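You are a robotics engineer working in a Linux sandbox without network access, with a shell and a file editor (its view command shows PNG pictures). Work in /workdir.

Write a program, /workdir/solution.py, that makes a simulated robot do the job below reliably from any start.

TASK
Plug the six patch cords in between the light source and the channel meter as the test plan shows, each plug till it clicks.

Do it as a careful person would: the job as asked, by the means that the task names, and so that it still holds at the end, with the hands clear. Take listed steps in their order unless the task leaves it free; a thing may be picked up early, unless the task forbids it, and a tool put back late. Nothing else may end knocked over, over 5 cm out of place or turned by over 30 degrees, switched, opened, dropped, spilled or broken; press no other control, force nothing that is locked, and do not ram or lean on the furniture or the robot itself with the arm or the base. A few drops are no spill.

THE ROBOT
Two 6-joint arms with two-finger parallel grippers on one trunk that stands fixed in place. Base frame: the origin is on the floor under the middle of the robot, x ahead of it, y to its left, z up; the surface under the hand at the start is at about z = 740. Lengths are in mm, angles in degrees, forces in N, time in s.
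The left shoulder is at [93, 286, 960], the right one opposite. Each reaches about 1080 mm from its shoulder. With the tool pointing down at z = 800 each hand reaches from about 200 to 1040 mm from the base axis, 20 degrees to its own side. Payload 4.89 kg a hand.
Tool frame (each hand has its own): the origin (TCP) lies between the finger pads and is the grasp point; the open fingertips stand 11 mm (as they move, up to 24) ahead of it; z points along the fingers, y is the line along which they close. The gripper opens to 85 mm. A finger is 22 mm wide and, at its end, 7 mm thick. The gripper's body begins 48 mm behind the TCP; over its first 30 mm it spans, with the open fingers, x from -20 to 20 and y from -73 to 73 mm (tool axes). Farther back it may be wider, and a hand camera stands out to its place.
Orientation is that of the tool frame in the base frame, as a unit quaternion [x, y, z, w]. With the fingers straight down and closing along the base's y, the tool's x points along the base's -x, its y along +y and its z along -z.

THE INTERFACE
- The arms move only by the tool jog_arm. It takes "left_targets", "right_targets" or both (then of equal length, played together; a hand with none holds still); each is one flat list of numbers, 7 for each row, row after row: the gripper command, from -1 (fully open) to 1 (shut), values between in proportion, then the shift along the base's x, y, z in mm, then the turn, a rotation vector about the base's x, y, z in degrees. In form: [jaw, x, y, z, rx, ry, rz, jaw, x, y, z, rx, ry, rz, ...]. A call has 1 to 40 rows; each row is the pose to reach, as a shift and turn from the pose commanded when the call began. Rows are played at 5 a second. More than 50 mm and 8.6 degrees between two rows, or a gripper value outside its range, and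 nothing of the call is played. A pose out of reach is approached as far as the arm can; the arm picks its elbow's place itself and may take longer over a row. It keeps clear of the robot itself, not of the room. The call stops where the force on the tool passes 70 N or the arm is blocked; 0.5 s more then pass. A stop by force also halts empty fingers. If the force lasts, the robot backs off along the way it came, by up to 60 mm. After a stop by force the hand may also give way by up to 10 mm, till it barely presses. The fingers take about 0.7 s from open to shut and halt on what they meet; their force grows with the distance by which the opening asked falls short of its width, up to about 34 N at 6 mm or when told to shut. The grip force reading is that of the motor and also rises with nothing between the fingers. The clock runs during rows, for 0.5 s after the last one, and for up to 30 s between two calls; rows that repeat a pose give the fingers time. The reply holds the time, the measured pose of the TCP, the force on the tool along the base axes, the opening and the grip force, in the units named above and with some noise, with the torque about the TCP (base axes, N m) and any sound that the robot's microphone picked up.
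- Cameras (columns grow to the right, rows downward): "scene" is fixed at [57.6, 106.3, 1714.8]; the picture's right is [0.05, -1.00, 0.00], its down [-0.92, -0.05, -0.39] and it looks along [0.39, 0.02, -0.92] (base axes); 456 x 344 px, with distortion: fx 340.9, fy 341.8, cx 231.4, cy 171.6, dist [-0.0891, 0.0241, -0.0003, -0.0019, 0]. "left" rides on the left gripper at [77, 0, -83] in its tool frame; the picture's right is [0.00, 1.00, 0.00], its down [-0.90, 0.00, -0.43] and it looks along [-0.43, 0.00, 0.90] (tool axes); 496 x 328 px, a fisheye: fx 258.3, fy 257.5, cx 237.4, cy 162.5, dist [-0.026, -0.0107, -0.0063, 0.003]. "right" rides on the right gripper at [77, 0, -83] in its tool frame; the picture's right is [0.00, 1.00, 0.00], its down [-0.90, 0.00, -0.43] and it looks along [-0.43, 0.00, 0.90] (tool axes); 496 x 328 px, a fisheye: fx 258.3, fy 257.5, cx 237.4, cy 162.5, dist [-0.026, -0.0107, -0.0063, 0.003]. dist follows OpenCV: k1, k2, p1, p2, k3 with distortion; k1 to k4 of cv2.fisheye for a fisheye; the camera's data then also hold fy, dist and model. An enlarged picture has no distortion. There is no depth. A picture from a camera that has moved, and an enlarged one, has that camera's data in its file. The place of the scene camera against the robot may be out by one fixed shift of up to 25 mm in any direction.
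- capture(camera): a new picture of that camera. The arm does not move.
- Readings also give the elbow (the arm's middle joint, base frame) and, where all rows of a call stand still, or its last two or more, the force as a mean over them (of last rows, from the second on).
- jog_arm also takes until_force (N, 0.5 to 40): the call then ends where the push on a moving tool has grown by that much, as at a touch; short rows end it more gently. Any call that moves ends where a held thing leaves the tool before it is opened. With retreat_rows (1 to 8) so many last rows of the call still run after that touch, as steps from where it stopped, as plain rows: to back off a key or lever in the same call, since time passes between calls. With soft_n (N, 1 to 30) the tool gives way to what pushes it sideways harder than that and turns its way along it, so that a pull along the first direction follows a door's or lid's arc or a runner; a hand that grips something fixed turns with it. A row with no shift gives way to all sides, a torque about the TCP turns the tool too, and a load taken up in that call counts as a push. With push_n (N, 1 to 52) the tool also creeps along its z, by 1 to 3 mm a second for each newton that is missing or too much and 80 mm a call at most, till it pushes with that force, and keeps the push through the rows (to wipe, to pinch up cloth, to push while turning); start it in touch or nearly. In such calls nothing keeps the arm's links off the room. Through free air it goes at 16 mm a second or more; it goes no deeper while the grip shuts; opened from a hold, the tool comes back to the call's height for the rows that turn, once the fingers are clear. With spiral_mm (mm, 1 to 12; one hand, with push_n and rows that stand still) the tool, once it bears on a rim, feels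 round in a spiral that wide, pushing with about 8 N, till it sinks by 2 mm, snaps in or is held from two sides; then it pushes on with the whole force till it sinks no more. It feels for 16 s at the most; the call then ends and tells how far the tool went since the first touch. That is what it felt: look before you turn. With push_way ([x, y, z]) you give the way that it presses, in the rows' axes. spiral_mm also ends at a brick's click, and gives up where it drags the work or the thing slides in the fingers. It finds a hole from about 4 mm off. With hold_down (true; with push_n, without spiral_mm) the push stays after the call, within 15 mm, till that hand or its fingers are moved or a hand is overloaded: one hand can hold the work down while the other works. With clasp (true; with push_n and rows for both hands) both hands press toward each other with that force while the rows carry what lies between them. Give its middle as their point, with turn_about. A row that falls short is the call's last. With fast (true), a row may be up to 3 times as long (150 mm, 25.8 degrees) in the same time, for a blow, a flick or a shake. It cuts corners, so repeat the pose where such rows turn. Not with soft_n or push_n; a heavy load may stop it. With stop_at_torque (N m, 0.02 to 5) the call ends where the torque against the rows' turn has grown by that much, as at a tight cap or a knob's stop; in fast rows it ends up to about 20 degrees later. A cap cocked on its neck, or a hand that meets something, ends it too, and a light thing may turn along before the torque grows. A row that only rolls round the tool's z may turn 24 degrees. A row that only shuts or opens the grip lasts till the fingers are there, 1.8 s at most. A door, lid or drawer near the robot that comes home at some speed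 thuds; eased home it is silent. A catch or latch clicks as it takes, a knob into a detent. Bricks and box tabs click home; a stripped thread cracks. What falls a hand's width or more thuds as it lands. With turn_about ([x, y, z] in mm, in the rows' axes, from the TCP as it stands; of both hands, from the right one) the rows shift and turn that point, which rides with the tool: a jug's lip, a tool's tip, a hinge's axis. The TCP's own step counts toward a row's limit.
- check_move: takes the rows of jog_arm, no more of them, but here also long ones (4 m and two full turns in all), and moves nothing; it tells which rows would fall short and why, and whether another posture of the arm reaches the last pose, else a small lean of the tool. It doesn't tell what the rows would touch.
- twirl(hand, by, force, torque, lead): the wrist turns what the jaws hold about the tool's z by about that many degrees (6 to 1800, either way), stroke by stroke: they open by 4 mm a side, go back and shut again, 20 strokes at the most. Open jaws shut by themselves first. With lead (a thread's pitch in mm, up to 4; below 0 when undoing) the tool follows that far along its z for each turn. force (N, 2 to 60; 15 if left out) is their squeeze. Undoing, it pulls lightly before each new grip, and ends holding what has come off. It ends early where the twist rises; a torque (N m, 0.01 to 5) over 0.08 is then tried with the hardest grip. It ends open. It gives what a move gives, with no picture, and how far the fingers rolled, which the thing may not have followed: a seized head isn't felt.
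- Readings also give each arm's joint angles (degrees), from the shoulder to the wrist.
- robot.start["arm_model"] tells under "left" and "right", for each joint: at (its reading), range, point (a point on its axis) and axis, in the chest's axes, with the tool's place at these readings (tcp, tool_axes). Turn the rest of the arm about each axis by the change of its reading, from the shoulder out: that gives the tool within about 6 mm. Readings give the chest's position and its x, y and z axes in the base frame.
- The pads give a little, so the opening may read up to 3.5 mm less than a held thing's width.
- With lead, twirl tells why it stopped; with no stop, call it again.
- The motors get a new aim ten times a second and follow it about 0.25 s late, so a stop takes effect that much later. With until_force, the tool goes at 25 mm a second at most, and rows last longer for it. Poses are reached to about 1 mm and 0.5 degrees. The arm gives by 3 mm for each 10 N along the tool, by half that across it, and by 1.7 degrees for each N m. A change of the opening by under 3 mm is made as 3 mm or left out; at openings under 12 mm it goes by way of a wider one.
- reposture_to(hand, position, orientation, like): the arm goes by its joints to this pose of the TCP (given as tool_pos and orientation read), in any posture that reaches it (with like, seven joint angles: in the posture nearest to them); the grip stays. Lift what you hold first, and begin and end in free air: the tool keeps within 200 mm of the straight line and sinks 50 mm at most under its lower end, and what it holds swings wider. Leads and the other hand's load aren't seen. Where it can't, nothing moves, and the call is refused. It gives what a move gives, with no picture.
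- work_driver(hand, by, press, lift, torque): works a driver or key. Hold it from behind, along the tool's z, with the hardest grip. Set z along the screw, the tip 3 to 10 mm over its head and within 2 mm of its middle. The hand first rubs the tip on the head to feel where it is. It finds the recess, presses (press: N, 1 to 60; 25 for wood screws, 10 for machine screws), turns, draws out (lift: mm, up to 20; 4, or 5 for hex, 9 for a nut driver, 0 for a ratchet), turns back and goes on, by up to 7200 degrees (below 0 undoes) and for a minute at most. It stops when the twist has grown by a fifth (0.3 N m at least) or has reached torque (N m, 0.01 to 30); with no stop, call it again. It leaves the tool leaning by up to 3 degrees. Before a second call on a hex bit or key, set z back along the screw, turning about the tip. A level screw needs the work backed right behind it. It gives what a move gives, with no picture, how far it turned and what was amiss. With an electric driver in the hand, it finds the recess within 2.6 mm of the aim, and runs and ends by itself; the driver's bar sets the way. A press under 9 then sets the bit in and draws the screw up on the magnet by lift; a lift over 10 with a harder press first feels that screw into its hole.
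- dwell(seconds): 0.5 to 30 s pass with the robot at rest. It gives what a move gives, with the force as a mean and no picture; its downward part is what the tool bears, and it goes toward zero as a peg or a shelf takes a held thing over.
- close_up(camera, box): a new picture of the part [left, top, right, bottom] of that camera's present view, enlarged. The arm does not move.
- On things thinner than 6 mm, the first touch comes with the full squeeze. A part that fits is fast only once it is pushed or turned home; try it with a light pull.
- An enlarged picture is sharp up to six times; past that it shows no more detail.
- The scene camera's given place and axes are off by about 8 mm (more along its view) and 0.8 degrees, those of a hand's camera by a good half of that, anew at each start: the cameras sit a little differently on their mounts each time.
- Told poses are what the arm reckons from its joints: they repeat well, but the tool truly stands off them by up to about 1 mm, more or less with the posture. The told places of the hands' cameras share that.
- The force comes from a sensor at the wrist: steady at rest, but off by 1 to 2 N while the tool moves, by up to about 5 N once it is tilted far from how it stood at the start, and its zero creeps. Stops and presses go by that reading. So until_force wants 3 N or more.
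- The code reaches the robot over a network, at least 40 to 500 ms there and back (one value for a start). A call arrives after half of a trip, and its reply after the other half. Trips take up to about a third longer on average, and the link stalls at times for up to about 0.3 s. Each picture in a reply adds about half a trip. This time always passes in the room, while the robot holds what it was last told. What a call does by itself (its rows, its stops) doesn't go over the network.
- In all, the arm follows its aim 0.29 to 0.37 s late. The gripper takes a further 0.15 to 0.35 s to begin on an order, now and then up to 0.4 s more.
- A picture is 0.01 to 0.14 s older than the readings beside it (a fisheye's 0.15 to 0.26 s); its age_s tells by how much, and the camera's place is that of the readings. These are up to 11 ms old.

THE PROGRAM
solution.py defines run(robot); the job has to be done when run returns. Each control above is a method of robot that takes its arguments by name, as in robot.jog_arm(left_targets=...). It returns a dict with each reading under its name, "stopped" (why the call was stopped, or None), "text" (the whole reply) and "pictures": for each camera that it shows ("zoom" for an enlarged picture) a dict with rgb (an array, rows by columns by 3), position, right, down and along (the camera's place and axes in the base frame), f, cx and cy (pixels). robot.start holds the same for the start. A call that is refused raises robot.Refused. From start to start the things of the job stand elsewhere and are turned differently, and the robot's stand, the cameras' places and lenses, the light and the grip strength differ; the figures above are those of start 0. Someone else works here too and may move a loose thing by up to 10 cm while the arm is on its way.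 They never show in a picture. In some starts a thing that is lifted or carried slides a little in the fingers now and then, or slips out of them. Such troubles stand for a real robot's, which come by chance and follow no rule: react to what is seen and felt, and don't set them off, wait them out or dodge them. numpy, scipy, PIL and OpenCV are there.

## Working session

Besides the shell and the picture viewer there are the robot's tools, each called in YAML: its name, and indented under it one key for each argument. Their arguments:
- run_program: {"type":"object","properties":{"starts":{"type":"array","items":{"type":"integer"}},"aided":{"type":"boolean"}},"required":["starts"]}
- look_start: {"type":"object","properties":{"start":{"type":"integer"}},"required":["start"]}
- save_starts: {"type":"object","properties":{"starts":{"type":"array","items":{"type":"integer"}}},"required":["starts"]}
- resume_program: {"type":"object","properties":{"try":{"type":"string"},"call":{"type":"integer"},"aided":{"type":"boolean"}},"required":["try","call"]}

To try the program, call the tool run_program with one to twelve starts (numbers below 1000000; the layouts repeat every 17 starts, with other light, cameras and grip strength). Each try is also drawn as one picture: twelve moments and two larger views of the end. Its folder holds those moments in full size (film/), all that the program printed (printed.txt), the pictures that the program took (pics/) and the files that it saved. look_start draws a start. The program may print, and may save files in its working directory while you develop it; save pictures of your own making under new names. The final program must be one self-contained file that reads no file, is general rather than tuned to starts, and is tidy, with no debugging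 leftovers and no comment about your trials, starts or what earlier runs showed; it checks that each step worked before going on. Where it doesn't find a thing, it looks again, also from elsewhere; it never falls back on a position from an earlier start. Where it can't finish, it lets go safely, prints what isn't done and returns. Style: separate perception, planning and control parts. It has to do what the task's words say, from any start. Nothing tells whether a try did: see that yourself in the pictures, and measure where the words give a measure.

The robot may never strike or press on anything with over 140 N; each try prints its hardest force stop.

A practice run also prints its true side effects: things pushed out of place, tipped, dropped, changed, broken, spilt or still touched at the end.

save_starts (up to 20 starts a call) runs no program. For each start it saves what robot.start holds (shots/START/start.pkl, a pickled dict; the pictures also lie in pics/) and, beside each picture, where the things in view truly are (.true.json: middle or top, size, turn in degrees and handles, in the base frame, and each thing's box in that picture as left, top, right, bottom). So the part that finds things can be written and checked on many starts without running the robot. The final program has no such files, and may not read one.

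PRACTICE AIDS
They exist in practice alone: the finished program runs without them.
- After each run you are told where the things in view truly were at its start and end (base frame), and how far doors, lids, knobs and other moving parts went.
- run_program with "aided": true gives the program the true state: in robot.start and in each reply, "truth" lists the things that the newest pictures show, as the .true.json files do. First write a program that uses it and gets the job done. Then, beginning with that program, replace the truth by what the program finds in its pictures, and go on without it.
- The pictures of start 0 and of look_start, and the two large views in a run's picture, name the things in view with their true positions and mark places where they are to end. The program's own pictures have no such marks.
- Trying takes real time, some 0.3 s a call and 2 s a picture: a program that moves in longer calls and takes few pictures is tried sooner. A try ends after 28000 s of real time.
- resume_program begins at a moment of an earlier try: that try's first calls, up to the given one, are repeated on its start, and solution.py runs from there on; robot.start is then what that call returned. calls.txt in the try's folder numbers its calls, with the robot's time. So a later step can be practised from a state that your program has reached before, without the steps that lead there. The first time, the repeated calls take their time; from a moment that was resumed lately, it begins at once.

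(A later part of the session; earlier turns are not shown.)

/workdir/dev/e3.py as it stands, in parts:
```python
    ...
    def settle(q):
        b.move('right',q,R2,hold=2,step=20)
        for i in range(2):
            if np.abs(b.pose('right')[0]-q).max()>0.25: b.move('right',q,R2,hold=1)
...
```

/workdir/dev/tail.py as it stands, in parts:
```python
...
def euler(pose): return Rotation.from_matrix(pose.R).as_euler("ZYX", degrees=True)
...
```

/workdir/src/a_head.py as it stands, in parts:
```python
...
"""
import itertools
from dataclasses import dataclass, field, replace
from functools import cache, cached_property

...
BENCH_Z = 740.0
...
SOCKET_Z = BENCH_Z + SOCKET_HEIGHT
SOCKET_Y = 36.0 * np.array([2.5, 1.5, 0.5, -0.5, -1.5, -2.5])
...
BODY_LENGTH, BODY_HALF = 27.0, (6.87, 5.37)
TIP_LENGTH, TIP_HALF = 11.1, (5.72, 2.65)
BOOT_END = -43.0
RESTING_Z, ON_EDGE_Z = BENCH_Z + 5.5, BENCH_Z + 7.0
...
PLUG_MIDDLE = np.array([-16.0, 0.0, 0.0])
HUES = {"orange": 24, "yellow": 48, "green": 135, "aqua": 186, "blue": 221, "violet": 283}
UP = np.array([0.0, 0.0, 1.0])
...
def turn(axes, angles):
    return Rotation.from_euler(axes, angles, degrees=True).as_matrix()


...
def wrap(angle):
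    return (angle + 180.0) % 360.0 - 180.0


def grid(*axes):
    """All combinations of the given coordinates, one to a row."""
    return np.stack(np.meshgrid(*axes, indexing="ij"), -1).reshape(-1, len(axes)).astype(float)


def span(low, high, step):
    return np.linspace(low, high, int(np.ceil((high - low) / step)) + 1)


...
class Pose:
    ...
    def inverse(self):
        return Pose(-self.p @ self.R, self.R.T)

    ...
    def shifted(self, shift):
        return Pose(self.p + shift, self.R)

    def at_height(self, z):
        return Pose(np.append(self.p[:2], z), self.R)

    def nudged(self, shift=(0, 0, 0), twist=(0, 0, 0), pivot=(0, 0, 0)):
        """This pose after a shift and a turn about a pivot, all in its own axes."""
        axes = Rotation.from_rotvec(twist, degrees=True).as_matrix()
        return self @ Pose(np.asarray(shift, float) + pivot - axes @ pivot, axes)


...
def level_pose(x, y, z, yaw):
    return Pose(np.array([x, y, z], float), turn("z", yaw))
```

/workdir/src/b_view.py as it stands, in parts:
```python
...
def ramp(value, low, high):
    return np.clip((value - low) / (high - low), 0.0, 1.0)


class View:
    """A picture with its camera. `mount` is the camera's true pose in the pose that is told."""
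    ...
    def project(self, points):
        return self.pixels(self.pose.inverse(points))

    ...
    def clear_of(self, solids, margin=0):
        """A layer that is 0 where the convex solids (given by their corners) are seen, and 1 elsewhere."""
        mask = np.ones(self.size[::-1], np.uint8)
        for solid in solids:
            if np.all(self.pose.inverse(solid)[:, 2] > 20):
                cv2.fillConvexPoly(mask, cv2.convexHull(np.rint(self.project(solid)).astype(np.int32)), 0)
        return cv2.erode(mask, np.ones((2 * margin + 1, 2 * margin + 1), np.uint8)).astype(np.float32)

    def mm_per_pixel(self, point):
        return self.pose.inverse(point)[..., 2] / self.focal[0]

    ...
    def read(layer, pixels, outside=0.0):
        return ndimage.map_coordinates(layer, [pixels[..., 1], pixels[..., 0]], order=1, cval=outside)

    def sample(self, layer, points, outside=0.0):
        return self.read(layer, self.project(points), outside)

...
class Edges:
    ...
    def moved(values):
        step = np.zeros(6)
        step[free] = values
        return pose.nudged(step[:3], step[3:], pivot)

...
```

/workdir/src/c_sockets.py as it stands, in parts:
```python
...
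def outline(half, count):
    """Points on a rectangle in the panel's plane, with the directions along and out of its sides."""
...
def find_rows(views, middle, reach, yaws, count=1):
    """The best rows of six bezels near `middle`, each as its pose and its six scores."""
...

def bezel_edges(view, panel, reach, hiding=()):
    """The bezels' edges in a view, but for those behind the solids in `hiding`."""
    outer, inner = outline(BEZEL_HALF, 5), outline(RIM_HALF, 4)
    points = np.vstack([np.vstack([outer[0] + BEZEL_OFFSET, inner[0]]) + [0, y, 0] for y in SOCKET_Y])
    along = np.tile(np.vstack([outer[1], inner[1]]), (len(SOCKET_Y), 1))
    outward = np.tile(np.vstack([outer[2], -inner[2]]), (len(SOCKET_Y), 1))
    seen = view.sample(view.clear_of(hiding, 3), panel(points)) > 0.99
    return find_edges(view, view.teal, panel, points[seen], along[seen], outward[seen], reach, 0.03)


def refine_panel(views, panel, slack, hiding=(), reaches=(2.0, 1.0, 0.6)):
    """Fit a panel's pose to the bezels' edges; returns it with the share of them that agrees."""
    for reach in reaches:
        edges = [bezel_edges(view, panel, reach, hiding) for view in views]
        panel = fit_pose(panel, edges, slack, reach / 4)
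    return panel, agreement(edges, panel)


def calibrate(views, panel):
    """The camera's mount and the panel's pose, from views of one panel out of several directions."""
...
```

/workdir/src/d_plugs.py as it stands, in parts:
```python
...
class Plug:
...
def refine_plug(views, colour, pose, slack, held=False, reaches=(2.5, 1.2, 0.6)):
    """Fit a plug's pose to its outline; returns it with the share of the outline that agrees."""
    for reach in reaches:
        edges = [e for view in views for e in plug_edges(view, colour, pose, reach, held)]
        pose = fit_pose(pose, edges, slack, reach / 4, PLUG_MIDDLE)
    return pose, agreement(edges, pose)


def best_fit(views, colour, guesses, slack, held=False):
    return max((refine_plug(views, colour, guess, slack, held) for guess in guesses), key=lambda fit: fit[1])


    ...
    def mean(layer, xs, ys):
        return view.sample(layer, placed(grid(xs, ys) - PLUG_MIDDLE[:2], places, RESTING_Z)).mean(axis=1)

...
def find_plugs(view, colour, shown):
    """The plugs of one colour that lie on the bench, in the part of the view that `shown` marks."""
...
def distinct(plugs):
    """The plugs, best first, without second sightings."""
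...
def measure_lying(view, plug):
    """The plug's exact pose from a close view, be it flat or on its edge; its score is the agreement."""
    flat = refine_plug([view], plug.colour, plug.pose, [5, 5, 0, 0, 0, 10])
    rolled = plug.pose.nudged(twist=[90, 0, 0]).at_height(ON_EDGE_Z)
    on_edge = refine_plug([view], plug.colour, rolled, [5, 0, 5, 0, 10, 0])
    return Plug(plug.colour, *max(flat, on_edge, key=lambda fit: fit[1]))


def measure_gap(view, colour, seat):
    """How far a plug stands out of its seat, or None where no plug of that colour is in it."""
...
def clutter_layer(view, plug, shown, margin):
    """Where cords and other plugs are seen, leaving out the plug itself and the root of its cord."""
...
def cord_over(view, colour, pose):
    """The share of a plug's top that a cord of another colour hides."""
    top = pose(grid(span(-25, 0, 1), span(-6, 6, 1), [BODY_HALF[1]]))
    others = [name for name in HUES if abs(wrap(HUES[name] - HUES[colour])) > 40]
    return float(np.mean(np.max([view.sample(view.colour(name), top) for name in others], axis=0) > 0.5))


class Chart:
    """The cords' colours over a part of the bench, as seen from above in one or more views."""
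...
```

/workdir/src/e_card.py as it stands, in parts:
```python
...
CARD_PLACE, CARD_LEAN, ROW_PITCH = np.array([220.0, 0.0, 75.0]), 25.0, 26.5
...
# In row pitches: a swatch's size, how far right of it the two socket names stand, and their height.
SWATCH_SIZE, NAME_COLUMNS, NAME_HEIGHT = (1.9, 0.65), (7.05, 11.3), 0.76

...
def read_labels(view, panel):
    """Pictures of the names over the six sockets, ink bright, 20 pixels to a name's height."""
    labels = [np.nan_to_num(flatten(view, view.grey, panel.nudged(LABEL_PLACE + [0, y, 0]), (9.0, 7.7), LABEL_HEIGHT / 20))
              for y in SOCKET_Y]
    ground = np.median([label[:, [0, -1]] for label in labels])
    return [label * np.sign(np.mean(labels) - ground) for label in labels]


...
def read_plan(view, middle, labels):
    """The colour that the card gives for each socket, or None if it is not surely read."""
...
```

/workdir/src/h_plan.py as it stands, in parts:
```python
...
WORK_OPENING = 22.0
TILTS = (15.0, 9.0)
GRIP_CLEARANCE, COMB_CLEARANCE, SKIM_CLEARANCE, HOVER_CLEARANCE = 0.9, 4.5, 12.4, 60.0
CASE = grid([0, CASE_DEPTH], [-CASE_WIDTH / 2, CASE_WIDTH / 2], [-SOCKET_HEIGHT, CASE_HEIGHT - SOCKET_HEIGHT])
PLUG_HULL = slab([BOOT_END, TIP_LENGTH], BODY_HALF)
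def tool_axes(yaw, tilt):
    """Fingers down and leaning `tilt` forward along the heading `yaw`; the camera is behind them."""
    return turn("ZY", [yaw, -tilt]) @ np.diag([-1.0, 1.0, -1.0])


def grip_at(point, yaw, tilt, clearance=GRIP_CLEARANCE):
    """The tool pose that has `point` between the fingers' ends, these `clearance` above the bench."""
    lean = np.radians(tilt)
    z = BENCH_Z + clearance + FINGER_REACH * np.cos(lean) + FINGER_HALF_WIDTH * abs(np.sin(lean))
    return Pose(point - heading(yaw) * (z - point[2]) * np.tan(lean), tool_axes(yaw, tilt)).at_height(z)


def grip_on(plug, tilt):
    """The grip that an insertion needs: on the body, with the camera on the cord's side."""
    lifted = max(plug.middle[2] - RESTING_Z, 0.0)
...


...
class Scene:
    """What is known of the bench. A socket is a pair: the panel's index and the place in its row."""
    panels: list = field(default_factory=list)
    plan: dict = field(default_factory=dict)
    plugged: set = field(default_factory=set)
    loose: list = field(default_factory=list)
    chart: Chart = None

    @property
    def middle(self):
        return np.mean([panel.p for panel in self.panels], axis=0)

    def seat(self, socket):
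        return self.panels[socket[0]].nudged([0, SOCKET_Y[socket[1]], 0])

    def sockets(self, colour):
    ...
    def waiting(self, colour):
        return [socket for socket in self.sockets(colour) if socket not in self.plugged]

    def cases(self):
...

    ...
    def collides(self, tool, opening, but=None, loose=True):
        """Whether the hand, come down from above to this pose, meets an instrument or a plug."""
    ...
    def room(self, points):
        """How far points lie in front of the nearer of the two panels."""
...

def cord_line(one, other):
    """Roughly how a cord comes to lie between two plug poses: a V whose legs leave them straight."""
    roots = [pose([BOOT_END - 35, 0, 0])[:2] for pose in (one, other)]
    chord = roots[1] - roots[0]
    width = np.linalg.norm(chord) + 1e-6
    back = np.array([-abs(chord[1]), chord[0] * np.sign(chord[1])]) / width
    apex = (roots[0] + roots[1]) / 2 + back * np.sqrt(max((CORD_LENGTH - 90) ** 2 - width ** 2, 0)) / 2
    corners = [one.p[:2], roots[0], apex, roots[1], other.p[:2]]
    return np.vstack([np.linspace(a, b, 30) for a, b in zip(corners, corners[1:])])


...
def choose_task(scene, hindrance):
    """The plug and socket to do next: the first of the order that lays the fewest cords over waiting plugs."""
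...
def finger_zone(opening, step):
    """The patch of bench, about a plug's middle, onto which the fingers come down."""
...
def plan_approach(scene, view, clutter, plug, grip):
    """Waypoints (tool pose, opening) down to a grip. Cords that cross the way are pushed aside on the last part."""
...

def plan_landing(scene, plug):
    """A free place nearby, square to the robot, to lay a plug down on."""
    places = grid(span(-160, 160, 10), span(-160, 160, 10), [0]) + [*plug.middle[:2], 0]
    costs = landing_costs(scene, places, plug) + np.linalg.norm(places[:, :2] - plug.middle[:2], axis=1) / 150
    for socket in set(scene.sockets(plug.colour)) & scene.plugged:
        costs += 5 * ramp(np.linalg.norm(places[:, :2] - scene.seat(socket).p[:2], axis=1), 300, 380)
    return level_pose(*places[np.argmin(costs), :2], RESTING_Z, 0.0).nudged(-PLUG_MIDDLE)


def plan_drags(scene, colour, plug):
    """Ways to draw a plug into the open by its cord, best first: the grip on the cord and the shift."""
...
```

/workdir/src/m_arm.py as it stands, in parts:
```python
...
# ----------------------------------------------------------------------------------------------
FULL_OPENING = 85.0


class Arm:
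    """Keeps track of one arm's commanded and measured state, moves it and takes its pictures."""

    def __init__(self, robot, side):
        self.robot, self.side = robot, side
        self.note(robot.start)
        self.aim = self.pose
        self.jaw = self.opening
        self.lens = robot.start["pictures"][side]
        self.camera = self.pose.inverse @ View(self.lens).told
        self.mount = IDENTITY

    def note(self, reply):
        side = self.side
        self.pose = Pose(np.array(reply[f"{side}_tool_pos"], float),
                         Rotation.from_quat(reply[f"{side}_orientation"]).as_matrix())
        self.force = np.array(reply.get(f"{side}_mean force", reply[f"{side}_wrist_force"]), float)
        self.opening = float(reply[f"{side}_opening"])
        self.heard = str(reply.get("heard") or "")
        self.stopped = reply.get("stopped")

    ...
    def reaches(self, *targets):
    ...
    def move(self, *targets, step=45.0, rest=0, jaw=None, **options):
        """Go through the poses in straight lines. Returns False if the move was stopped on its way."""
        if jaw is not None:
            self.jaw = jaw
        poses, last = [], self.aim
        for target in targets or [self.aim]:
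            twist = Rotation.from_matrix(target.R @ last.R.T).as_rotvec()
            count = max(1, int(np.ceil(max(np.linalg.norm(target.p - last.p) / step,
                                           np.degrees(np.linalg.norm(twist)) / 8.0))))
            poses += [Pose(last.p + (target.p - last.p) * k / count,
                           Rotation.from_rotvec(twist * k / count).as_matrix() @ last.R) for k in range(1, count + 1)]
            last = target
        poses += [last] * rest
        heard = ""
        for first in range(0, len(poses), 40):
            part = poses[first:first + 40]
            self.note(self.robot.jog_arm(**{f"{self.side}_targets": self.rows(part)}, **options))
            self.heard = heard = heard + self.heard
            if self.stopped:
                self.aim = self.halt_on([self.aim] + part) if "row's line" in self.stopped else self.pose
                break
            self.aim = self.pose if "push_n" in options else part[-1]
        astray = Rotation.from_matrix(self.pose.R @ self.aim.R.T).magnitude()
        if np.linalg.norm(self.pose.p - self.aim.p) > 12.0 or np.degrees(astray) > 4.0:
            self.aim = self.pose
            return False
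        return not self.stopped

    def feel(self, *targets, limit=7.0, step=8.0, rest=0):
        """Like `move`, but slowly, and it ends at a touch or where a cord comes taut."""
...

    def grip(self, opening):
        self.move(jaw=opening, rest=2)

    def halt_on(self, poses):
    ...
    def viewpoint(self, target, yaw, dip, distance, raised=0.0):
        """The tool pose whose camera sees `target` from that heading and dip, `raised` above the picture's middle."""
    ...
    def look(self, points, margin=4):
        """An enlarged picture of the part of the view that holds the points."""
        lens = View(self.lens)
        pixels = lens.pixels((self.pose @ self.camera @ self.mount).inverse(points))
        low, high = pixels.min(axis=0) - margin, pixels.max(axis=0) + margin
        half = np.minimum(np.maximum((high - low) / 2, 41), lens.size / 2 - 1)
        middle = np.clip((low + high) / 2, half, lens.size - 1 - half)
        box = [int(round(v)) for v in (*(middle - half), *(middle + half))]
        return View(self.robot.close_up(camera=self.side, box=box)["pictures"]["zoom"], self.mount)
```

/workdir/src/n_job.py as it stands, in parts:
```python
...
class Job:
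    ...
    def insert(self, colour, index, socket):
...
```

View /workdir/v/a.png

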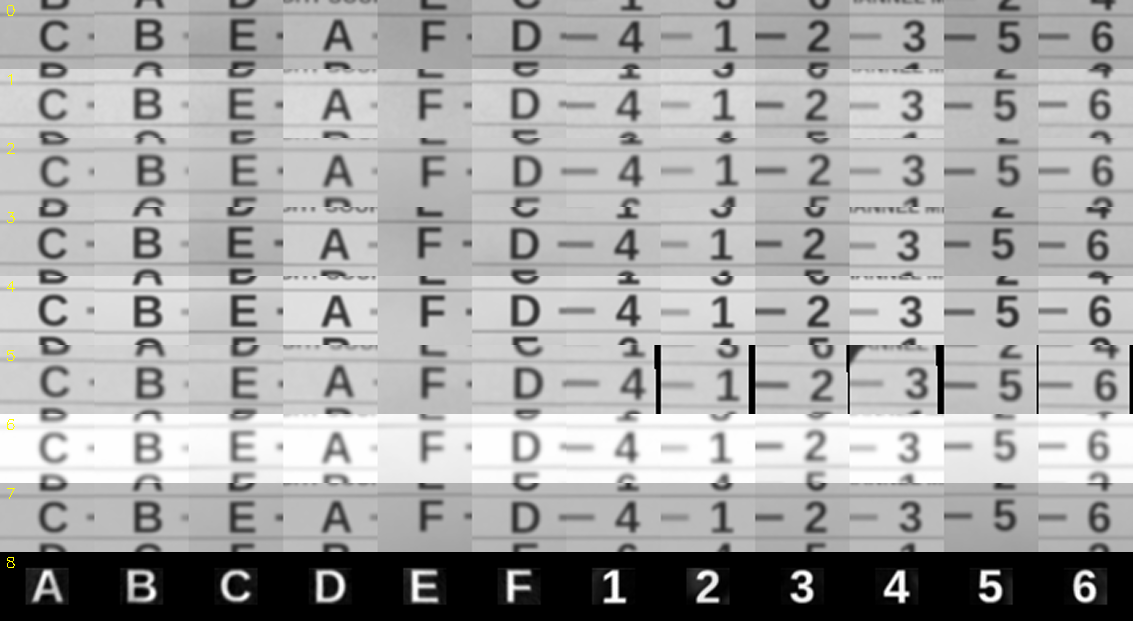

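```bash
cd /workdir && sed -i 's/(7.05, 11.3), 0.76/(7.2, 11.65), 0.76/' src/e_card.py && python3 - <<'E'
import re
p='/workdir/src/m_arm.py'; s=open(p).read()
s=s.replace('''FULL_OPENING = 85.0


class Arm:''','''FULL_OPENING = 85.0
CLEAR_Z = BENCH_Z + 150.0


class Setback(Exception):
    """A step did not work out."""


def require(condition, trouble):
    if not condition:
        raise Setback(trouble)


class Arm:''')
s=s.replace('''        self.robot, self.side = robot, side
        self.note(robot.start)''','''        self.robot, self.side = robot, side
        self.sounds = ""
        self.note(robot.start)''')
s=s.replace('''        self.heard = str(reply.get("heard") or "")
''','''        self.sounds += str(reply.get("heard") or "")
''')
s=s.replace('''        heard = ""
        for first''','''        for first''').replace('''            self.heard = heard = heard + self.heard
''','')
s=s.replace('''    def grip(self, opening):
        self.move(jaw=opening, rest=2)
''','''    def settle(self, target):
        """Make up for the little by which the tool has missed a pose."""
        for _ in range(2):
            if np.linalg.norm(target.p - self.pose.p) > 0.25:
                self.move(target @ self.pose.inverse @ self.aim, rest=2)

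    def travel(self, target, jaw=None):
        """Go as near to a pose as the arm can, by way of a height that is clear of everything."""
        stops = [pose.at_height(CLEAR_Z) for pose in (self.aim, target) if pose.p[2] < CLEAR_Z]
        self.move(*stops, target, rest=1, jaw=jaw)
        require(not self.stopped, "the arm was stopped on its way")

    def grip(self, opening):
        self.move(jaw=opening, rest=2)
''')
s=s.replace('''        return View(self.robot.close_up(camera=self.side, box=box)["pictures"]["zoom"], self.mount)
''','''        reply = self.robot.close_up(camera=self.side, box=box)
        self.sounds += str(reply.get("heard") or "")
        return View(reply["pictures"]["zoom"], self.mount)
''')
open(p,'w').write(s)

p='/workdir/src/h_plan.py'; s=open(p).read()
s=s.replace('''    loose: list = field(default_factory=list)
    chart''','''    loose: list = field(default_factory=list)
    mistaken: list = field(default_factory=list)
    chart''')
s=s.replace('''def cord_line(one, other):''','''def insertion_grips(scene, plug, socket):
    """The grips that fit both where the plug lies and at its socket, each with the tool's pose there."""
    if plug.on_edge or abs(plug.pose.yaw) > MOST_YAW:
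        return []
    pairs = [(grip, scene.seat(socket) @ plug.pose.inverse @ grip) for grip in (grip_on(plug, tilt) for tilt in TILTS)]
    return [pair for pair in pairs if not scene.collides(pair[0], WORK_OPENING, plug)]


def shifting_grips(scene, plug):
    """Grips from either end, good enough to lay a plug down elsewhere."""
    yaws = sorted((wrap(plug.pose.yaw + back) for back in (0, 180)), key=lambda yaw: abs(yaw) > MOST_YAW)
    clearance = GRIP_CLEARANCE + max(plug.middle[2] - ON_EDGE_Z, 0.0)
    grips = [grip_at(plug.middle, yaw, tilt, clearance) for yaw in yaws if abs(yaw) <= MOST_YAW for tilt in (0.0, 15.0, -15.0)]
    return [grip for grip in grips if not scene.collides(grip, WORK_OPENING, plug)]


def cord_line(one, other):''')
s=s.replace("TILTS = (15.0, 9.0)\n","TILTS, MOST_YAW = (15.0, 9.0), 115.0\n")
open(p,'w').write(s)
E
cat > src/n_look.py <<'E'
# ----------------------------------------------------------------------------------------------
# Control: looking round
# ----------------------------------------------------------------------------------------------
BENCH_MIDDLE = np.array([590.0, 30.0, SOCKET_Z])
SOCKET_ROW = grid([-8, 8], [-112, 112], [-15, 30])
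AROUND_PLUG = grid([-55, 25], [-20, 20], [0])


def find_panels(arm):
    """Where the two socket rows are, the left one first."""
    for ahead, yaw, dip, distance in [(0, 0, 48, 400), (0, 0, 35, 400), (80, 12, 42, 420), (-60, -12, 55, 420)]:
        middle = BENCH_MIDDLE + [ahead, 0, 0]
        arm.travel(arm.viewpoint(middle, yaw, dip, distance, 5), FULL_OPENING)
        views = [arm.look(middle + grid([-130, 130], [y - 140, y + 140], [0])) for y in (-260, 0, 260)]
        rows = find_rows(views, middle, (150, 320), span(-18, 18, 1.5), 2)
        dbg("rows", *[a for pose, scores in rows for a in (pose.p, pose.yaw, scores)])  #DBG
        if all(np.median(scores) > 0.15 for _, scores in rows):
            return sorted((pose for pose, _ in rows), key=lambda pose: -pose.p[1])
    raise Setback("the two instruments were not found")


def study_panel(arm, panel):
    """Calibrate the arm's camera on a panel. Returns the panel's exact pose and its labels."""
    views = []
    for yaw, dip, distance in [(0, 62, 230), (35, 45, 230), (20, 28, 240), (-20, 28, 240), (-35, 45, 230), (0, 40, 200)]:
        pose = arm.viewpoint(panel.p, panel.yaw + yaw, dip, distance, 4)
        if views:
            require(arm.move(pose, rest=1) or not arm.stopped, "the arm was stopped on its way")
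        else:
            arm.travel(pose, FULL_OPENING)
        views.append(arm.look(panel(SOCKET_ROW)))
    found = calibrate(views, panel)
    require(found is not None, "the camera could not be calibrated")
    arm.mount, panel = found
    last = View(views[-1].picture, arm.mount)
    panel, share = refine_panel([last], panel, [0.5, 0.5, 0, 0, 0, 0.2], reaches=(1.0,))
    dbg("cal", arm.side, arm.mount.p, euler(arm.mount), panel.p, panel.yaw, share)  #DBG
    require(share > 0.4, "the instrument has moved")
    return panel, read_labels(last, panel)


def read_card(arm, middle, labels):
    centre = middle + CARD_PLACE + [20, 0, 35]
    for aside, dip, distance in [(0, 28, 440), (0, 35, 520), (-80, 22, 460), (80, 22, 460)]:
        arm.travel(arm.viewpoint(centre + [0, aside, 0], 0, dip, distance, 10), FULL_OPENING)
        plan = read_plan(arm.look(centre + grid([0], [aside - 240, aside + 240], [-130, 130])), middle, labels)
        if plan:
            return plan
    raise Setback("the test plan could not be read")


def locate_panel(arm, scene, index, hiding=()):
    """Measure a panel anew from where the arm is. Returns how far it has moved."""
    old = scene.panels[index]
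    hiding = [*hiding, *scene.seated()]
    slack = [3, 3, 0, 0, 0, 2]
    view = arm.look(old(grid([-8, 8], [-108, 108], [-14, 14])))
    near, _ = find_rows([view], old.p, (8, 8), old.yaw + span(-4, 4, 1))[0]
    panel, share = max((refine_panel([view], guess, slack, hiding) for guess in (old, near)), key=lambda fit: fit[1])
    if share < 0.4 or not row_ends(view, panel):
        view = arm.look(old(grid([-110, 110], [-220, 220], [0])))
        far, _ = find_rows([view], old.p, (110, 110), old.yaw + span(-30, 30, 1.5))[0]
        panel, share = refine_panel([arm.look(far(SOCKET_ROW))], far, slack)
    dbg("panel", index, (old.inverse @ panel).p, panel.yaw - old.yaw, share)  #DBG
    require(share > 0.3, "an instrument is not where it was")
    scene.panels[index] = panel
    return np.linalg.norm(panel(SOCKET_ROW) - old(SOCKET_ROW), axis=1).max()


def look_over_bench(arm, scene):
    """Find the loose plugs and chart the cords."""
    middle = np.array([scene.middle[0] - 105, scene.middle[1], BENCH_Z])
    views, masks = [], []
    for y in np.array([250, 0, -250]) * (1 if arm.pose.p[1] > middle[1] else -1):
        arm.travel(arm.viewpoint(middle + [0, y, 0], 0, 84, 520, 14), FULL_OPENING)
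        views.append(arm.look(middle + grid([-215, 215], [y - 200, y + 200], [0]), 0))
        masks.append(views[-1].clear_of(scene.cases() + scene.seated(), 2))
    scene.chart = Chart(views, masks, middle[:2] - [215, 450], middle[:2] + [215, 450])
    scene.loose = []
    for colour in HUES:
        found = []
        for view, mask in zip(views, masks):
            for plug in find_plugs(view, colour, mask):
                zone = plug.pose(PLUG_MIDDLE + np.pad(finger_zone(WORK_OPENING, 1.5), ((0, 0), (0, 1))))
                plug.clutter = float(ramp(view.sample(clutter_layer(view, plug, mask, 3.0), zone).mean(), 0.0, 0.04))
                found.append(plug)
        found = [plug for plug in distinct(found) if plug.score > 0.8 or plug.score > 0.45 and not any(
            other.colour == colour and np.linalg.norm(other.middle - plug.middle) < 15 for other in scene.mistaken)]
        scene.loose += found[:len(scene.waiting(colour))]
    dbg("overview", " ".join(f"{p.colour[:2]}{p.score:.2f}/{p.clutter:.1f}({p.middle[0]:.0f},{p.middle[1]:.0f},{p.pose.yaw:.0f})" for p in scene.loose))  #DBG


def look_at_plug(arm, scene, plug):
    """A close view from above, and the plug's exact pose in it."""
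    arm.travel(arm.viewpoint(plug.middle, 0, 84, 240, 14), WORK_OPENING)
    view = arm.look(plug.middle + grid([-65, 65], [-65, 65], [0]))
    near = [other for other in find_plugs(view, plug.colour, view.clear_of(scene.cases() + scene.seated(), 2))
            if np.linalg.norm(other.middle - plug.middle) < 20]
    seen = max((measure_lying(view, guess) for guess in [plug, *near[:1]]), key=lambda fit: fit.score)
    dbg("above", seen.middle, euler(seen.pose), seen.score, [round(p.score, 2) for p in near])  #DBG
    if seen.score < 0.35:
        scene.mistaken.append(plug)
        raise Setback("no plug is seen there")
    scene.loose = [seen if other is plug else other for other in scene.loose]
    return view, seen


def look_from_behind(arm, above, plug):
    """A second view tells whether the plug lies flat on the bench or rests on something."""
    behind = arm.look(plug.pose(AROUND_PLUG))
    if plug.on_edge:
        return plug
    flat, share = refine_plug([behind], plug.colour, plug.pose, [5, 5, 0, 0, 0, 10])
    guesses = [plug.pose.nudged([0, 0, rise], [0, pitch, 0], PLUG_MIDDLE) for rise, pitch in ((0, 0), (3, 8), (3, -8), (6, 0))]
    free, both = best_fit([above, behind], plug.colour, guesses, [3, 3, 3, 10, 10, 10])
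    dbg("behind", (plug.pose.inverse @ flat).p, share, "both", free(PLUG_MIDDLE) - plug.middle, euler(free), both)  #DBG
    require(both > 0.35, "the plug has moved")
    lies_flat = abs(free(PLUG_MIDDLE)[2] - RESTING_Z) < 1.3 and abs(free.pitch) < 3.0
    return replace(plug, pose=flat if lies_flat else free)


def look_at_seat(arm, scene, socket):
    """How far the right plug stands out of a socket; None if it is not in it."""
    seat = scene.seat(socket)
    return measure_gap(arm.look(seat(grid([-52, 4], [-12, 12], [-5, 5]))), scene.plan[socket], seat)


E
cat > src/o_hand.py <<'E'
# ----------------------------------------------------------------------------------------------
# Control: handling plugs
# ----------------------------------------------------------------------------------------------
PLUG_WIDTH, PLUG_THICKNESS = 2 * BODY_HALF[0], 2 * BODY_HALF[1]
CARRY_RISE, STAND_OFF = 66.0, 12.0
PUSH_STEP, PUSH_LIMIT = 1.2, 18.0
IN_HAND = grid([-48, 30], [-8, 8], [-5, 8])
IN_HAND_SLACK = [2, 0.5, 2, 0, 6, 0]


@dataclass
class Hold:
    """A plug between the fingers: its pose in tool axes, and the pose that a picture alone gives for it."""
    plug: Plug
    pose: Pose
    pictured: Pose

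    def tool(self, plug_pose):
        """The tool pose that brings the plug to a pose."""
        return plug_pose @ self.pose.inverse


def close_on(arm, scene, view, plug, grip):
    """Come down on a lying plug and shut the fingers on it."""
    clutter = clutter_layer(view, plug, view.clear_of(scene.cases(), 2), 1.5)
    route = plan_approach(scene, view, clutter, plug, grip)
    dbg("route", len(route), [(np.round((grip.inverse @ pose).p).tolist(), o) for pose, o in route[:2]] if len(route) > 2 else "")  #DBG
    for pose, opening in route[:-1]:
        if opening != arm.jaw:
            arm.grip(opening)
        require(arm.feel(pose), "something is in the fingers' way")
    if arm.aim.p[2] > grip.p[2] + 14:
        require(arm.feel(grip.shifted(UP * 13), rest=1), "something is in the fingers' way")
    arm.feel(grip, step=3.0, rest=2)
    dbg("down", arm.pose.p - grip.p, arm.force, arm.stopped)  #DBG
    require(np.linalg.norm(arm.pose.p - grip.p) < 2.0, "the fingers do not get down beside the plug")
    arm.grip(0.0)
    dbg("closed", arm.opening)  #DBG
    require(min(abs(arm.opening - size) for size in (PLUG_WIDTH, PLUG_THICKNESS)) < 0.9, "the plug is not gripped cleanly")


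def take(arm, scene, view, plug, grip):
    """Pick a plug up for an insertion, and measure how it sits in the fingers."""
    close_on(arm, scene, view, plug, grip)
    require(abs(arm.opening - PLUG_WIDTH) < 0.9, "the plug is on its edge")
    # The pads have centred and squared the plug; its height is still the one it lay at.
    lying = arm.pose.inverse @ plug.pose
    square = Pose(lying.p * [1, 0, 1], turn("y", np.degrees(np.arctan2(-lying.R[2, 0], lying.R[0, 0]))))
    view = arm.look((arm.pose @ square)(IN_HAND))
    pose, share = refine_plug([view], plug.colour, arm.pose @ square, [3, 2, 0, 0, 0, 0.5], held=True)
    pictured, _ = refine_plug([view], plug.colour, pose, IN_HAND_SLACK, held=True, reaches=(1.2, 0.6))
    dbg("gripped", (plug.pose.inverse @ pose).p, euler(plug.pose.inverse @ pose), share, "free", (pose.inverse @ pictured).p, euler(pose.inverse @ pictured), cord_over(view, plug.colour, pose))  #DBG
    require(share > 0.3, "the plug is not seen in the fingers")
    require(cord_over(view, plug.colour, pose) < 0.08, "a cord lies across the plug")
    return Hold(plug, arm.pose.inverse @ pose, arm.pose.inverse @ pictured)


def check_hold(arm, hold):
    """Follow a plug that has slid in the fingers. Returns the view of it."""
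    require(abs(arm.opening - PLUG_WIDTH) < 1.0, "the plug has slipped out")
    before = arm.pose @ hold.pictured
    view = arm.look(before(IN_HAND))
    now, share = refine_plug([view], hold.plug.colour, before, IN_HAND_SLACK, held=True)
    if share < 0.5:
        guesses = [before.nudged([0, 0, z], [0, pitch, 0], PLUG_MIDDLE) for z, pitch in grid([-3, 0, 3], [-12, 0, 12])]
        now, share = best_fit([view], hold.plug.colour, guesses, IN_HAND_SLACK, held=True)
    marks = grid([BOOT_END, 0, TIP_LENGTH], [0], [0])
    slide = np.abs(view.project(now(marks)) - view.project(before(marks)))[:, 1] * view.mm_per_pixel(now(marks))
    dbg("inhand", (before.inverse @ now).p, euler(before.inverse @ now), share, "slide", slide)  #DBG
    require(share > 0.3, "the plug is not seen in the fingers")
    if slide.max() > 0.45:
        pictured = arm.pose.inverse @ now
        hold.pose, hold.pictured = pictured @ hold.pictured.inverse @ hold.pose, pictured
    return view


def carry(arm, scene, target):
    """Carry a plug over the cords to a tool pose, keeping away from the panels on the way."""
    z = max(target.p[2], SOCKET_Z + 60.0)
    stops = [arm.aim.shifted(UP * 15)]
    stops += [pose.shifted([-max(70.0 - scene.room(pose.p), 0.0), 0, 0]).at_height(z) for pose in (arm.aim, target)]
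    done = arm.feel(*stops, target.at_height(z), target, step=12.0, rest=1)
    dbg("carried", arm.opening, arm.force, arm.sounds, arm.stopped)  #DBG
    require(arm.opening > PLUG_THICKNESS - 1.0, "the plug has slipped out")
    require(done, "the cord holds the plug back")


def line_up(arm, scene, hold, socket):
    """Bring the plug in front of its socket, in line with it."""
    def before(gap, rise=0.0):
        return hold.tool(scene.seat(socket).nudged([-TIP_LENGTH - gap, 0, rise]))

    for _ in range(3):
        carry(arm, scene, before(STAND_OFF + 2, CARRY_RISE))
        if locate_panel(arm, scene, socket[0], [(arm.pose @ hold.pose)(PLUG_HULL)]) < 7.0:
            break
    require(arm.feel(before(STAND_OFF), rest=2), "something lies in front of the socket")
    for _ in range(3):
        sat = hold.pose
        view = check_hold(arm, hold)
        require(not scene.collides(before(-TIP_LENGTH), PLUG_WIDTH, loose=False) and abs(before(0).pitch + 15) < 14,
                "the plug has slid too far in the fingers")
        if hold.pose is sat:
            break
        require(arm.feel(before(STAND_OFF), rest=2), "something lies in front of the socket")
    panel = scene.panels[socket[0]]
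    hiding = [(arm.pose @ hold.pose)(PLUG_HULL), *scene.seated()]
    seen, share = refine_panel([view], panel, [0, 2, 2, 0, 0, 0], hiding, (1.2, 0.6), [socket[1]])
    dbg("socket", (panel.inverse @ seen).p, share)  #DBG
    require(share > 0.25, "the socket is not seen in front of the plug")
    scene.panels[socket[0]] = seen.at_height(SOCKET_Z)
    require(arm.feel(before(2.0), step=4.0, rest=2), "something lies in front of the socket")
    arm.settle(before(2.0))


def push_in(arm, hold, seat):
    """Push a lined-up plug in till it clicks, giving way to what presses it sideways."""
    def gap():
        return -(seat.inverse @ arm.pose @ hold.pose).p[0]

    way, idle = seat.R[:, 0], arm.force
    arm.sounds = arm.sounds.replace("snap", "")
    dbg("start", (seat.inverse @ arm.pose @ hold.pose).p, euler(seat.inverse @ arm.pose @ hold.pose))  #DBG
    if gap() > 5.0:
        arm.feel(arm.aim.shifted(way * (gap() - 4.0)), limit=6.5, step=0.8, rest=2)
    dbg("enter", (seat.inverse @ arm.pose @ hold.pose).p, (arm.force - idle) @ seat.R, bool(arm.stopped))  #DBG
    if gap() > TIP_LENGTH - 3.5:
        arm.move(rest=6, push_n=8, spiral_mm=4, push_way=[float(v) for v in way])
        dbg("spiral", (seat.inverse @ arm.pose @ hold.pose).p, euler(seat.inverse @ arm.pose @ hold.pose), (arm.force - idle) @ seat.R, arm.stopped, arm.sounds)  #DBG
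        require(gap() < TIP_LENGTH - 3.0, "the plug does not find the socket")
    for _ in range(16):
        load = (arm.force - idle) @ seat.R
        if "snap" in arm.sounds or -load[0] > PUSH_LIMIT or gap() < -4.0 or arm.opening < PLUG_THICKNESS:
            break
        arm.move(arm.aim.shifted(seat.R @ [PUSH_STEP, *np.clip(0.07 * load[1:], -0.25, 0.25)]), rest=2)
        dbg("  push", (seat.inverse @ arm.pose @ hold.pose).p, (arm.force - idle) @ seat.R, arm.sounds)  #DBG
    arm.move(arm.aim.shifted(way * min((arm.pose.p - arm.aim.p) @ way, 0.0)), rest=1)
    return "snap" in arm.sounds


def let_go(arm):
    """Open the fingers a little and draw them up and away."""
    arm.grip(WORK_OPENING)
    back = arm.aim.R[:, 2] * [-1, -1, 0]
    arm.feel(arm.aim.shifted(UP * 25 + back * 20), limit=10.0)
    arm.move(arm.aim.shifted(UP * 45), rest=1)


def lay_down(arm, scene, hold, landing):
    """Lay the held plug on the bench."""
    tool = hold.tool(landing)
    carry(arm, scene, tool.shifted(UP * 25))
    arm.feel(tool, limit=4.0, step=3.0)
    let_go(arm)


def drag(arm, grip, shift):
    """Pinch a cord where it lies and draw it along, with its plug in tow."""
    arm.travel(grip.shifted(UP * HOVER_CLEARANCE), 14.0)
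    require(arm.feel(grip.shifted(UP * 10)), "something is in the fingers' way")
    arm.feel(grip, limit=4.0, step=1.5)
    require(arm.pose.p[2] < grip.p[2] + 3.0, "the fingers do not get down beside the cord")
    arm.move(arm.aim.at_height(arm.pose.p[2] + 0.6), jaw=0.0, rest=3)
    dbg("pinched", arm.opening, arm.pose.p - grip.p, arm.force)  #DBG
    lifted = arm.aim.shifted(UP * 14)
    arm.feel(lifted, lifted.shifted(shift), limit=5.0)
    arm.feel(arm.aim.at_height(grip.p[2] + 5), limit=4.0)
    let_go(arm)


E
cat > src/p_job.py <<'E'
# ----------------------------------------------------------------------------------------------
# Control: the job
# ----------------------------------------------------------------------------------------------
PARKED = {"left": Pose(np.array([420.0, 540.0, 1090.0]), tool_axes(0, 0)),
          "right": Pose(np.array([420.0, -540.0, 1090.0]), tool_axes(0, 0))}
MOST_ROUNDS, MOST_TRIES = 60, 10
SEATED_GAP = 2.0


class Job:
    def __init__(self, robot):
        self.arms = {side: Arm(robot, side) for side in PARKED}
        self.arm = self.arms["right"]
        self.scene = Scene()
        self.hold = None
        self.tries = Counter()
        self.troubles = {}

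    def use(self, arm):
        """Only one arm is over the bench at a time."""
        if arm is not self.arm:
            self.arm.travel(PARKED[self.arm.side], FULL_OPENING)
            self.arm = arm
        return arm

    def arms_for(self, *points):
        """Both arms, the one first that suits these places; the arm at work keeps on where both do."""
        aside = np.mean([point[1] for point in points]) + (60 if self.arm.side == "left" else -60)
        return [self.arms[side] for side in (("left", "right") if aside > 0 else ("right", "left"))]

    def survey(self):
        """Find the instruments, calibrate both cameras and read the test plan."""
        panels, labels = find_panels(self.use(self.arms["left"])), [None, None]
        for index, arm in enumerate(self.arms.values()):
            panels[index], labels[index] = study_panel(self.use(arm), panels[index])
        self.scene.panels = panels
        self.scene.plan = read_card(self.arm, self.scene.middle, labels)

    def hindrance(self, plug, socket):
        """What speaks against doing this plug now. One that is hemmed in is freed first, while there is room."""
        hemmed_in = self.scene.collides(grip_on(plug, TILTS[-1]), WORK_OPENING, loose=False)
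        other_arm = self.arms_for(plug.middle, self.scene.seat(socket).p)[0] is not self.arm
        return (1.2 * plug.clutter + 6 * max(0.8 - plug.score, 0) + 0.1 * other_arm - 2.0 * hemmed_in
                + 1.0 * self.tries[socket] + 100 * (self.tries[socket] >= MOST_TRIES))

    def advance(self):
        """Plug in one plug, or bring one to where it can be taken. Returns False when nothing is left to try."""
        scene = self.scene
        look_over_bench(self.arm, scene)
        plug, socket = choose_task(scene, self.hindrance) or (None, None)
        if plug is None or self.tries[socket] >= MOST_TRIES:
            plug, socket = None, min(set(scene.plan) - scene.plugged, key=self.tries.__getitem__)
            if self.tries[socket] >= MOST_TRIES:
                return False
        self.tries[socket] += 1
        dbg("=====", scene.plan[socket], socket, "try", self.tries[socket])  #DBG
        try:
            if plug is None or self.tries[socket] % 4 == 3:
                self.draw_out(scene.plan[socket], plug)
            else:
                self.connect(plug, socket)
        except Setback as trouble:
            dbg("SETBACK", trouble)  #DBG
            self.troubles[socket] = str(trouble)
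            self.recover()
        return True

    def insertion_arm(self, plug, socket):
        """An arm that can take the plug as it lies and plug it in, and the index of the grip for it."""
        for arm in self.arms_for(plug.middle, self.scene.seat(socket).p):
            for grip, seated in insertion_grips(self.scene, plug, socket):
                if arm.reaches(grip.shifted(UP * 100), grip, grip.shifted(UP * 100), seated.shifted(UP * CARRY_RISE), seated):
                    return arm, -grip.pitch
        return None, None

    def connect(self, plug, socket):
        scene = self.scene
        arm, tilt = self.insertion_arm(plug, socket)
        if arm is None and not shifting_grips(scene, plug):
            return self.draw_out(plug.colour, plug)
        view, plug = look_at_plug(self.use(arm or self.arms_for(plug.middle)[0]), scene, plug)
        if arm is None or plug.on_edge:
            return self.lay_ready(view, plug)
        arm.travel(grip_on(plug, tilt).shifted(UP * HOVER_CLEARANCE))
        plug = look_from_behind(arm, view, plug)
        self.hold = take(arm, scene, view, plug, grip_on(plug, tilt))
        line_up(arm, scene, self.hold, socket)
        self.press_home(socket)

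    def press_home(self, socket):
        """Push the held plug in till it clicks, let go and see that it sits."""
        arm, scene = self.arm, self.scene
        require(push_in(arm, self.hold, scene.seat(socket)), "the plug did not click")
        self.hold = None
        scene.plugged.add(socket)
        let_go(arm)
        look_at_seat(arm, scene, socket)  #DBG

    def lay_ready(self, view, plug):
        """Lay a plug down anew, flat and facing the instruments."""
        scene = self.scene
        for grip in shifting_grips(scene, plug):
            landing = plan_landing(scene, plug, grip)
            if self.arm.reaches(grip.shifted(UP * 100), grip, landing @ plug.pose.inverse @ grip):
                self.arm.travel(grip.shifted(UP * HOVER_CLEARANCE))
                close_on(self.arm, scene, view, plug, grip)
                lying = self.arm.pose.inverse @ plug.pose
                return lay_down(self.arm, scene, Hold(plug, lying, lying), landing)
        self.draw_out(plug.colour, plug)

    def draw_out(self, colour, plug):
        """Draw a plug that is hemmed in, covered or out of sight into the open by its cord."""
        for grip, shift in plan_drags(self.scene, colour, plug)[:8]:
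            for arm in self.arms_for(grip.p):
                if arm.reaches(grip.shifted(UP * 100), grip, grip.shifted(shift)):
                    dbg("drag", arm.side, grip.p, euler(grip), shift)  #DBG
                    self.scene.mistaken.clear()
                    return drag(self.use(arm), grip, shift)
        raise Setback("the plug can be taken neither by its body nor by its cord")

    def recover(self):
        """Put down what the hand holds and get it clear."""
        arm, scene, hold = self.arm, self.scene, self.hold
        self.hold = None
        if hold is not None and arm.opening > PLUG_THICKNESS - 1.0:
            near = max(TIP_LENGTH + STAND_OFF - scene.room((arm.pose @ hold.pose).p), 0.0)
            arm.feel(arm.aim.shifted((arm.pose @ hold.pose).R[:, 0] * -near), limit=PUSH_LIMIT, step=3.0)
            try:
                return lay_down(arm, scene, hold, plan_landing(scene, hold.plug, hold.tool(hold.plug.pose)))
            except Setback:
                arm.feel(arm.aim.at_height(BENCH_Z + 28), limit=4.0)
        if arm.aim.p[2] < CLEAR_Z:
            let_go(arm)

    def inspect(self):
        """Look at every plug that has clicked; one that does not sit any more is to be done again."""
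        scene = self.scene
        for index in range(len(scene.panels)):
            panel = scene.panels[index]
            arm = self.use(self.arms_for(panel.p)[0])
            for dip in (58, 48, 68):
                arm.travel(arm.viewpoint(panel([-15, 0, 0]), panel.yaw, dip, 230, 6), FULL_OPENING)
                locate_panel(arm, scene, index)
                gaps = {socket: look_at_seat(arm, scene, socket) for socket in sorted(scene.plugged) if socket[0] == index}
                dbg("inspect", index, gaps)  #DBG
                break

    def work(self):
        self.survey()
        for _ in range(MOST_ROUNDS):
            if len(self.scene.plugged) == len(self.scene.plan) or not self.advance():
                break
        self.inspect()
        self.arm.travel(PARKED[self.arm.side], FULL_OPENING)
        print("plugged", len(self.scene.plugged), "tries", sum(self.tries.values()), self.troubles)


def run(robot):
    Job(robot).work()
E
rm src/n_job.py
python3 - <<'E'
p='/workdir/src/a_head.py'; s=open(p).read()
s=s.replace("import itertools\n","import itertools\nfrom collections import Counter\n"); open(p,'w').write(s)
p='/workdir/src/c_sockets.py'; s=open(p).read()
s=s.replace('''def bezel_edges(view, panel, reach, hiding=()):
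    """The bezels' edges in a view, but for those behind the solids in `hiding`."""''','''def row_ends(view, panel):
    """Whether both ends of the row show a bezel, as they don't where the row is taken one socket off."""
    ring = outline((9.1, 6.0), 3)[0]
    return all(view.sample(view.bezel, panel(ring + [0, y, 0])).mean() > 0.15 for y in SOCKET_Y[[0, -1]])


def bezel_edges(view, panel, reach, hiding=(), places=slice(None)):
    """The bezels' edges in a view, but for those behind the solids in `hiding`."""
    ys = SOCKET_Y[places]''')
s=s.replace("[0, y, 0] for y in SOCKET_Y])\n    along","[0, y, 0] for y in ys])\n    along").replace("(len(SOCKET_Y), 1)","(len(ys), 1)")
s=s.replace("reaches=(2.0, 1.0, 0.6)):","reaches=(2.0, 1.0, 0.6), places=slice(None)):").replace("bezel_edges(view, panel, reach, hiding) for","bezel_edges(view, panel, reach, hiding, places) for")
open(p,'w').write(s)
p='/workdir/src/h_plan.py'; s=open(p).read()
s=s.replace('''def plan_landing(scene, plug):
    """A free place nearby, square to the robot, to lay a plug down on."""
    places = grid(span(-160, 160, 10), span(-160, 160, 10), [0]) + [*plug.middle[:2], 0]''','''def plan_landing(scene, plug, grip):
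    """A free place nearby to lay a plug down on, facing the instruments as far as the wrist turns."""
    from_front = grip.R[:, 0] @ plug.pose.R[:, 0] > 0
    yaw = np.sign(plug.pose.yaw) * (180.0 - MOST_YAW) if from_front else 0.0
    places = grid(span(-160, 160, 10), span(-160, 160, 10), [yaw]) + [*plug.middle[:2], 0]''')
s=s.replace('''    return level_pose(*places[np.argmin(costs), :2], RESTING_Z, 0.0).nudged(-PLUG_MIDDLE)''','''    landing = level_pose(*places[np.argmin(costs), :2], RESTING_Z, yaw).nudged(-PLUG_MIDDLE)
    # A plug on its edge is rolled past its balance, so that it falls flat as the fingers open.
    return landing.nudged([0, 0, 2.5], [40, 0, 0]) if plug.on_edge else landing''')
open(p,'w').write(s)
E
python3 - <<'E'
import sys; sys.path.insert(0,'/workdir/dev')
def dbg(*a): pass
exec(open('/workdir/dev/lib.py').read())
g=grip_at(np.array([450,0,745.5]),20,15); print(g.pitch,g.R)
pl=level_pose(450,0,745.5,20); l=g.inverse@pl; print(l.R, turn("y", np.degrees(np.arctan2(-l.R[2, 0], l.R[0, 0]))))
E
dev/build.sh
```

```text
-14.999999999999996 [[-0.91 -0.34  0.24]
 [-0.33  0.94  0.09]
 [-0.26  0.   -0.97]]
[[-0.97 -0.   -0.26]
 [ 0.    1.    0.  ]
 [ 0.26  0.   -0.97]] [[-0.97 -0.   -0.26]
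 [ 0.    1.   -0.  ]
 [ 0.26  0.   -0.97]]
1533 solution.py
```

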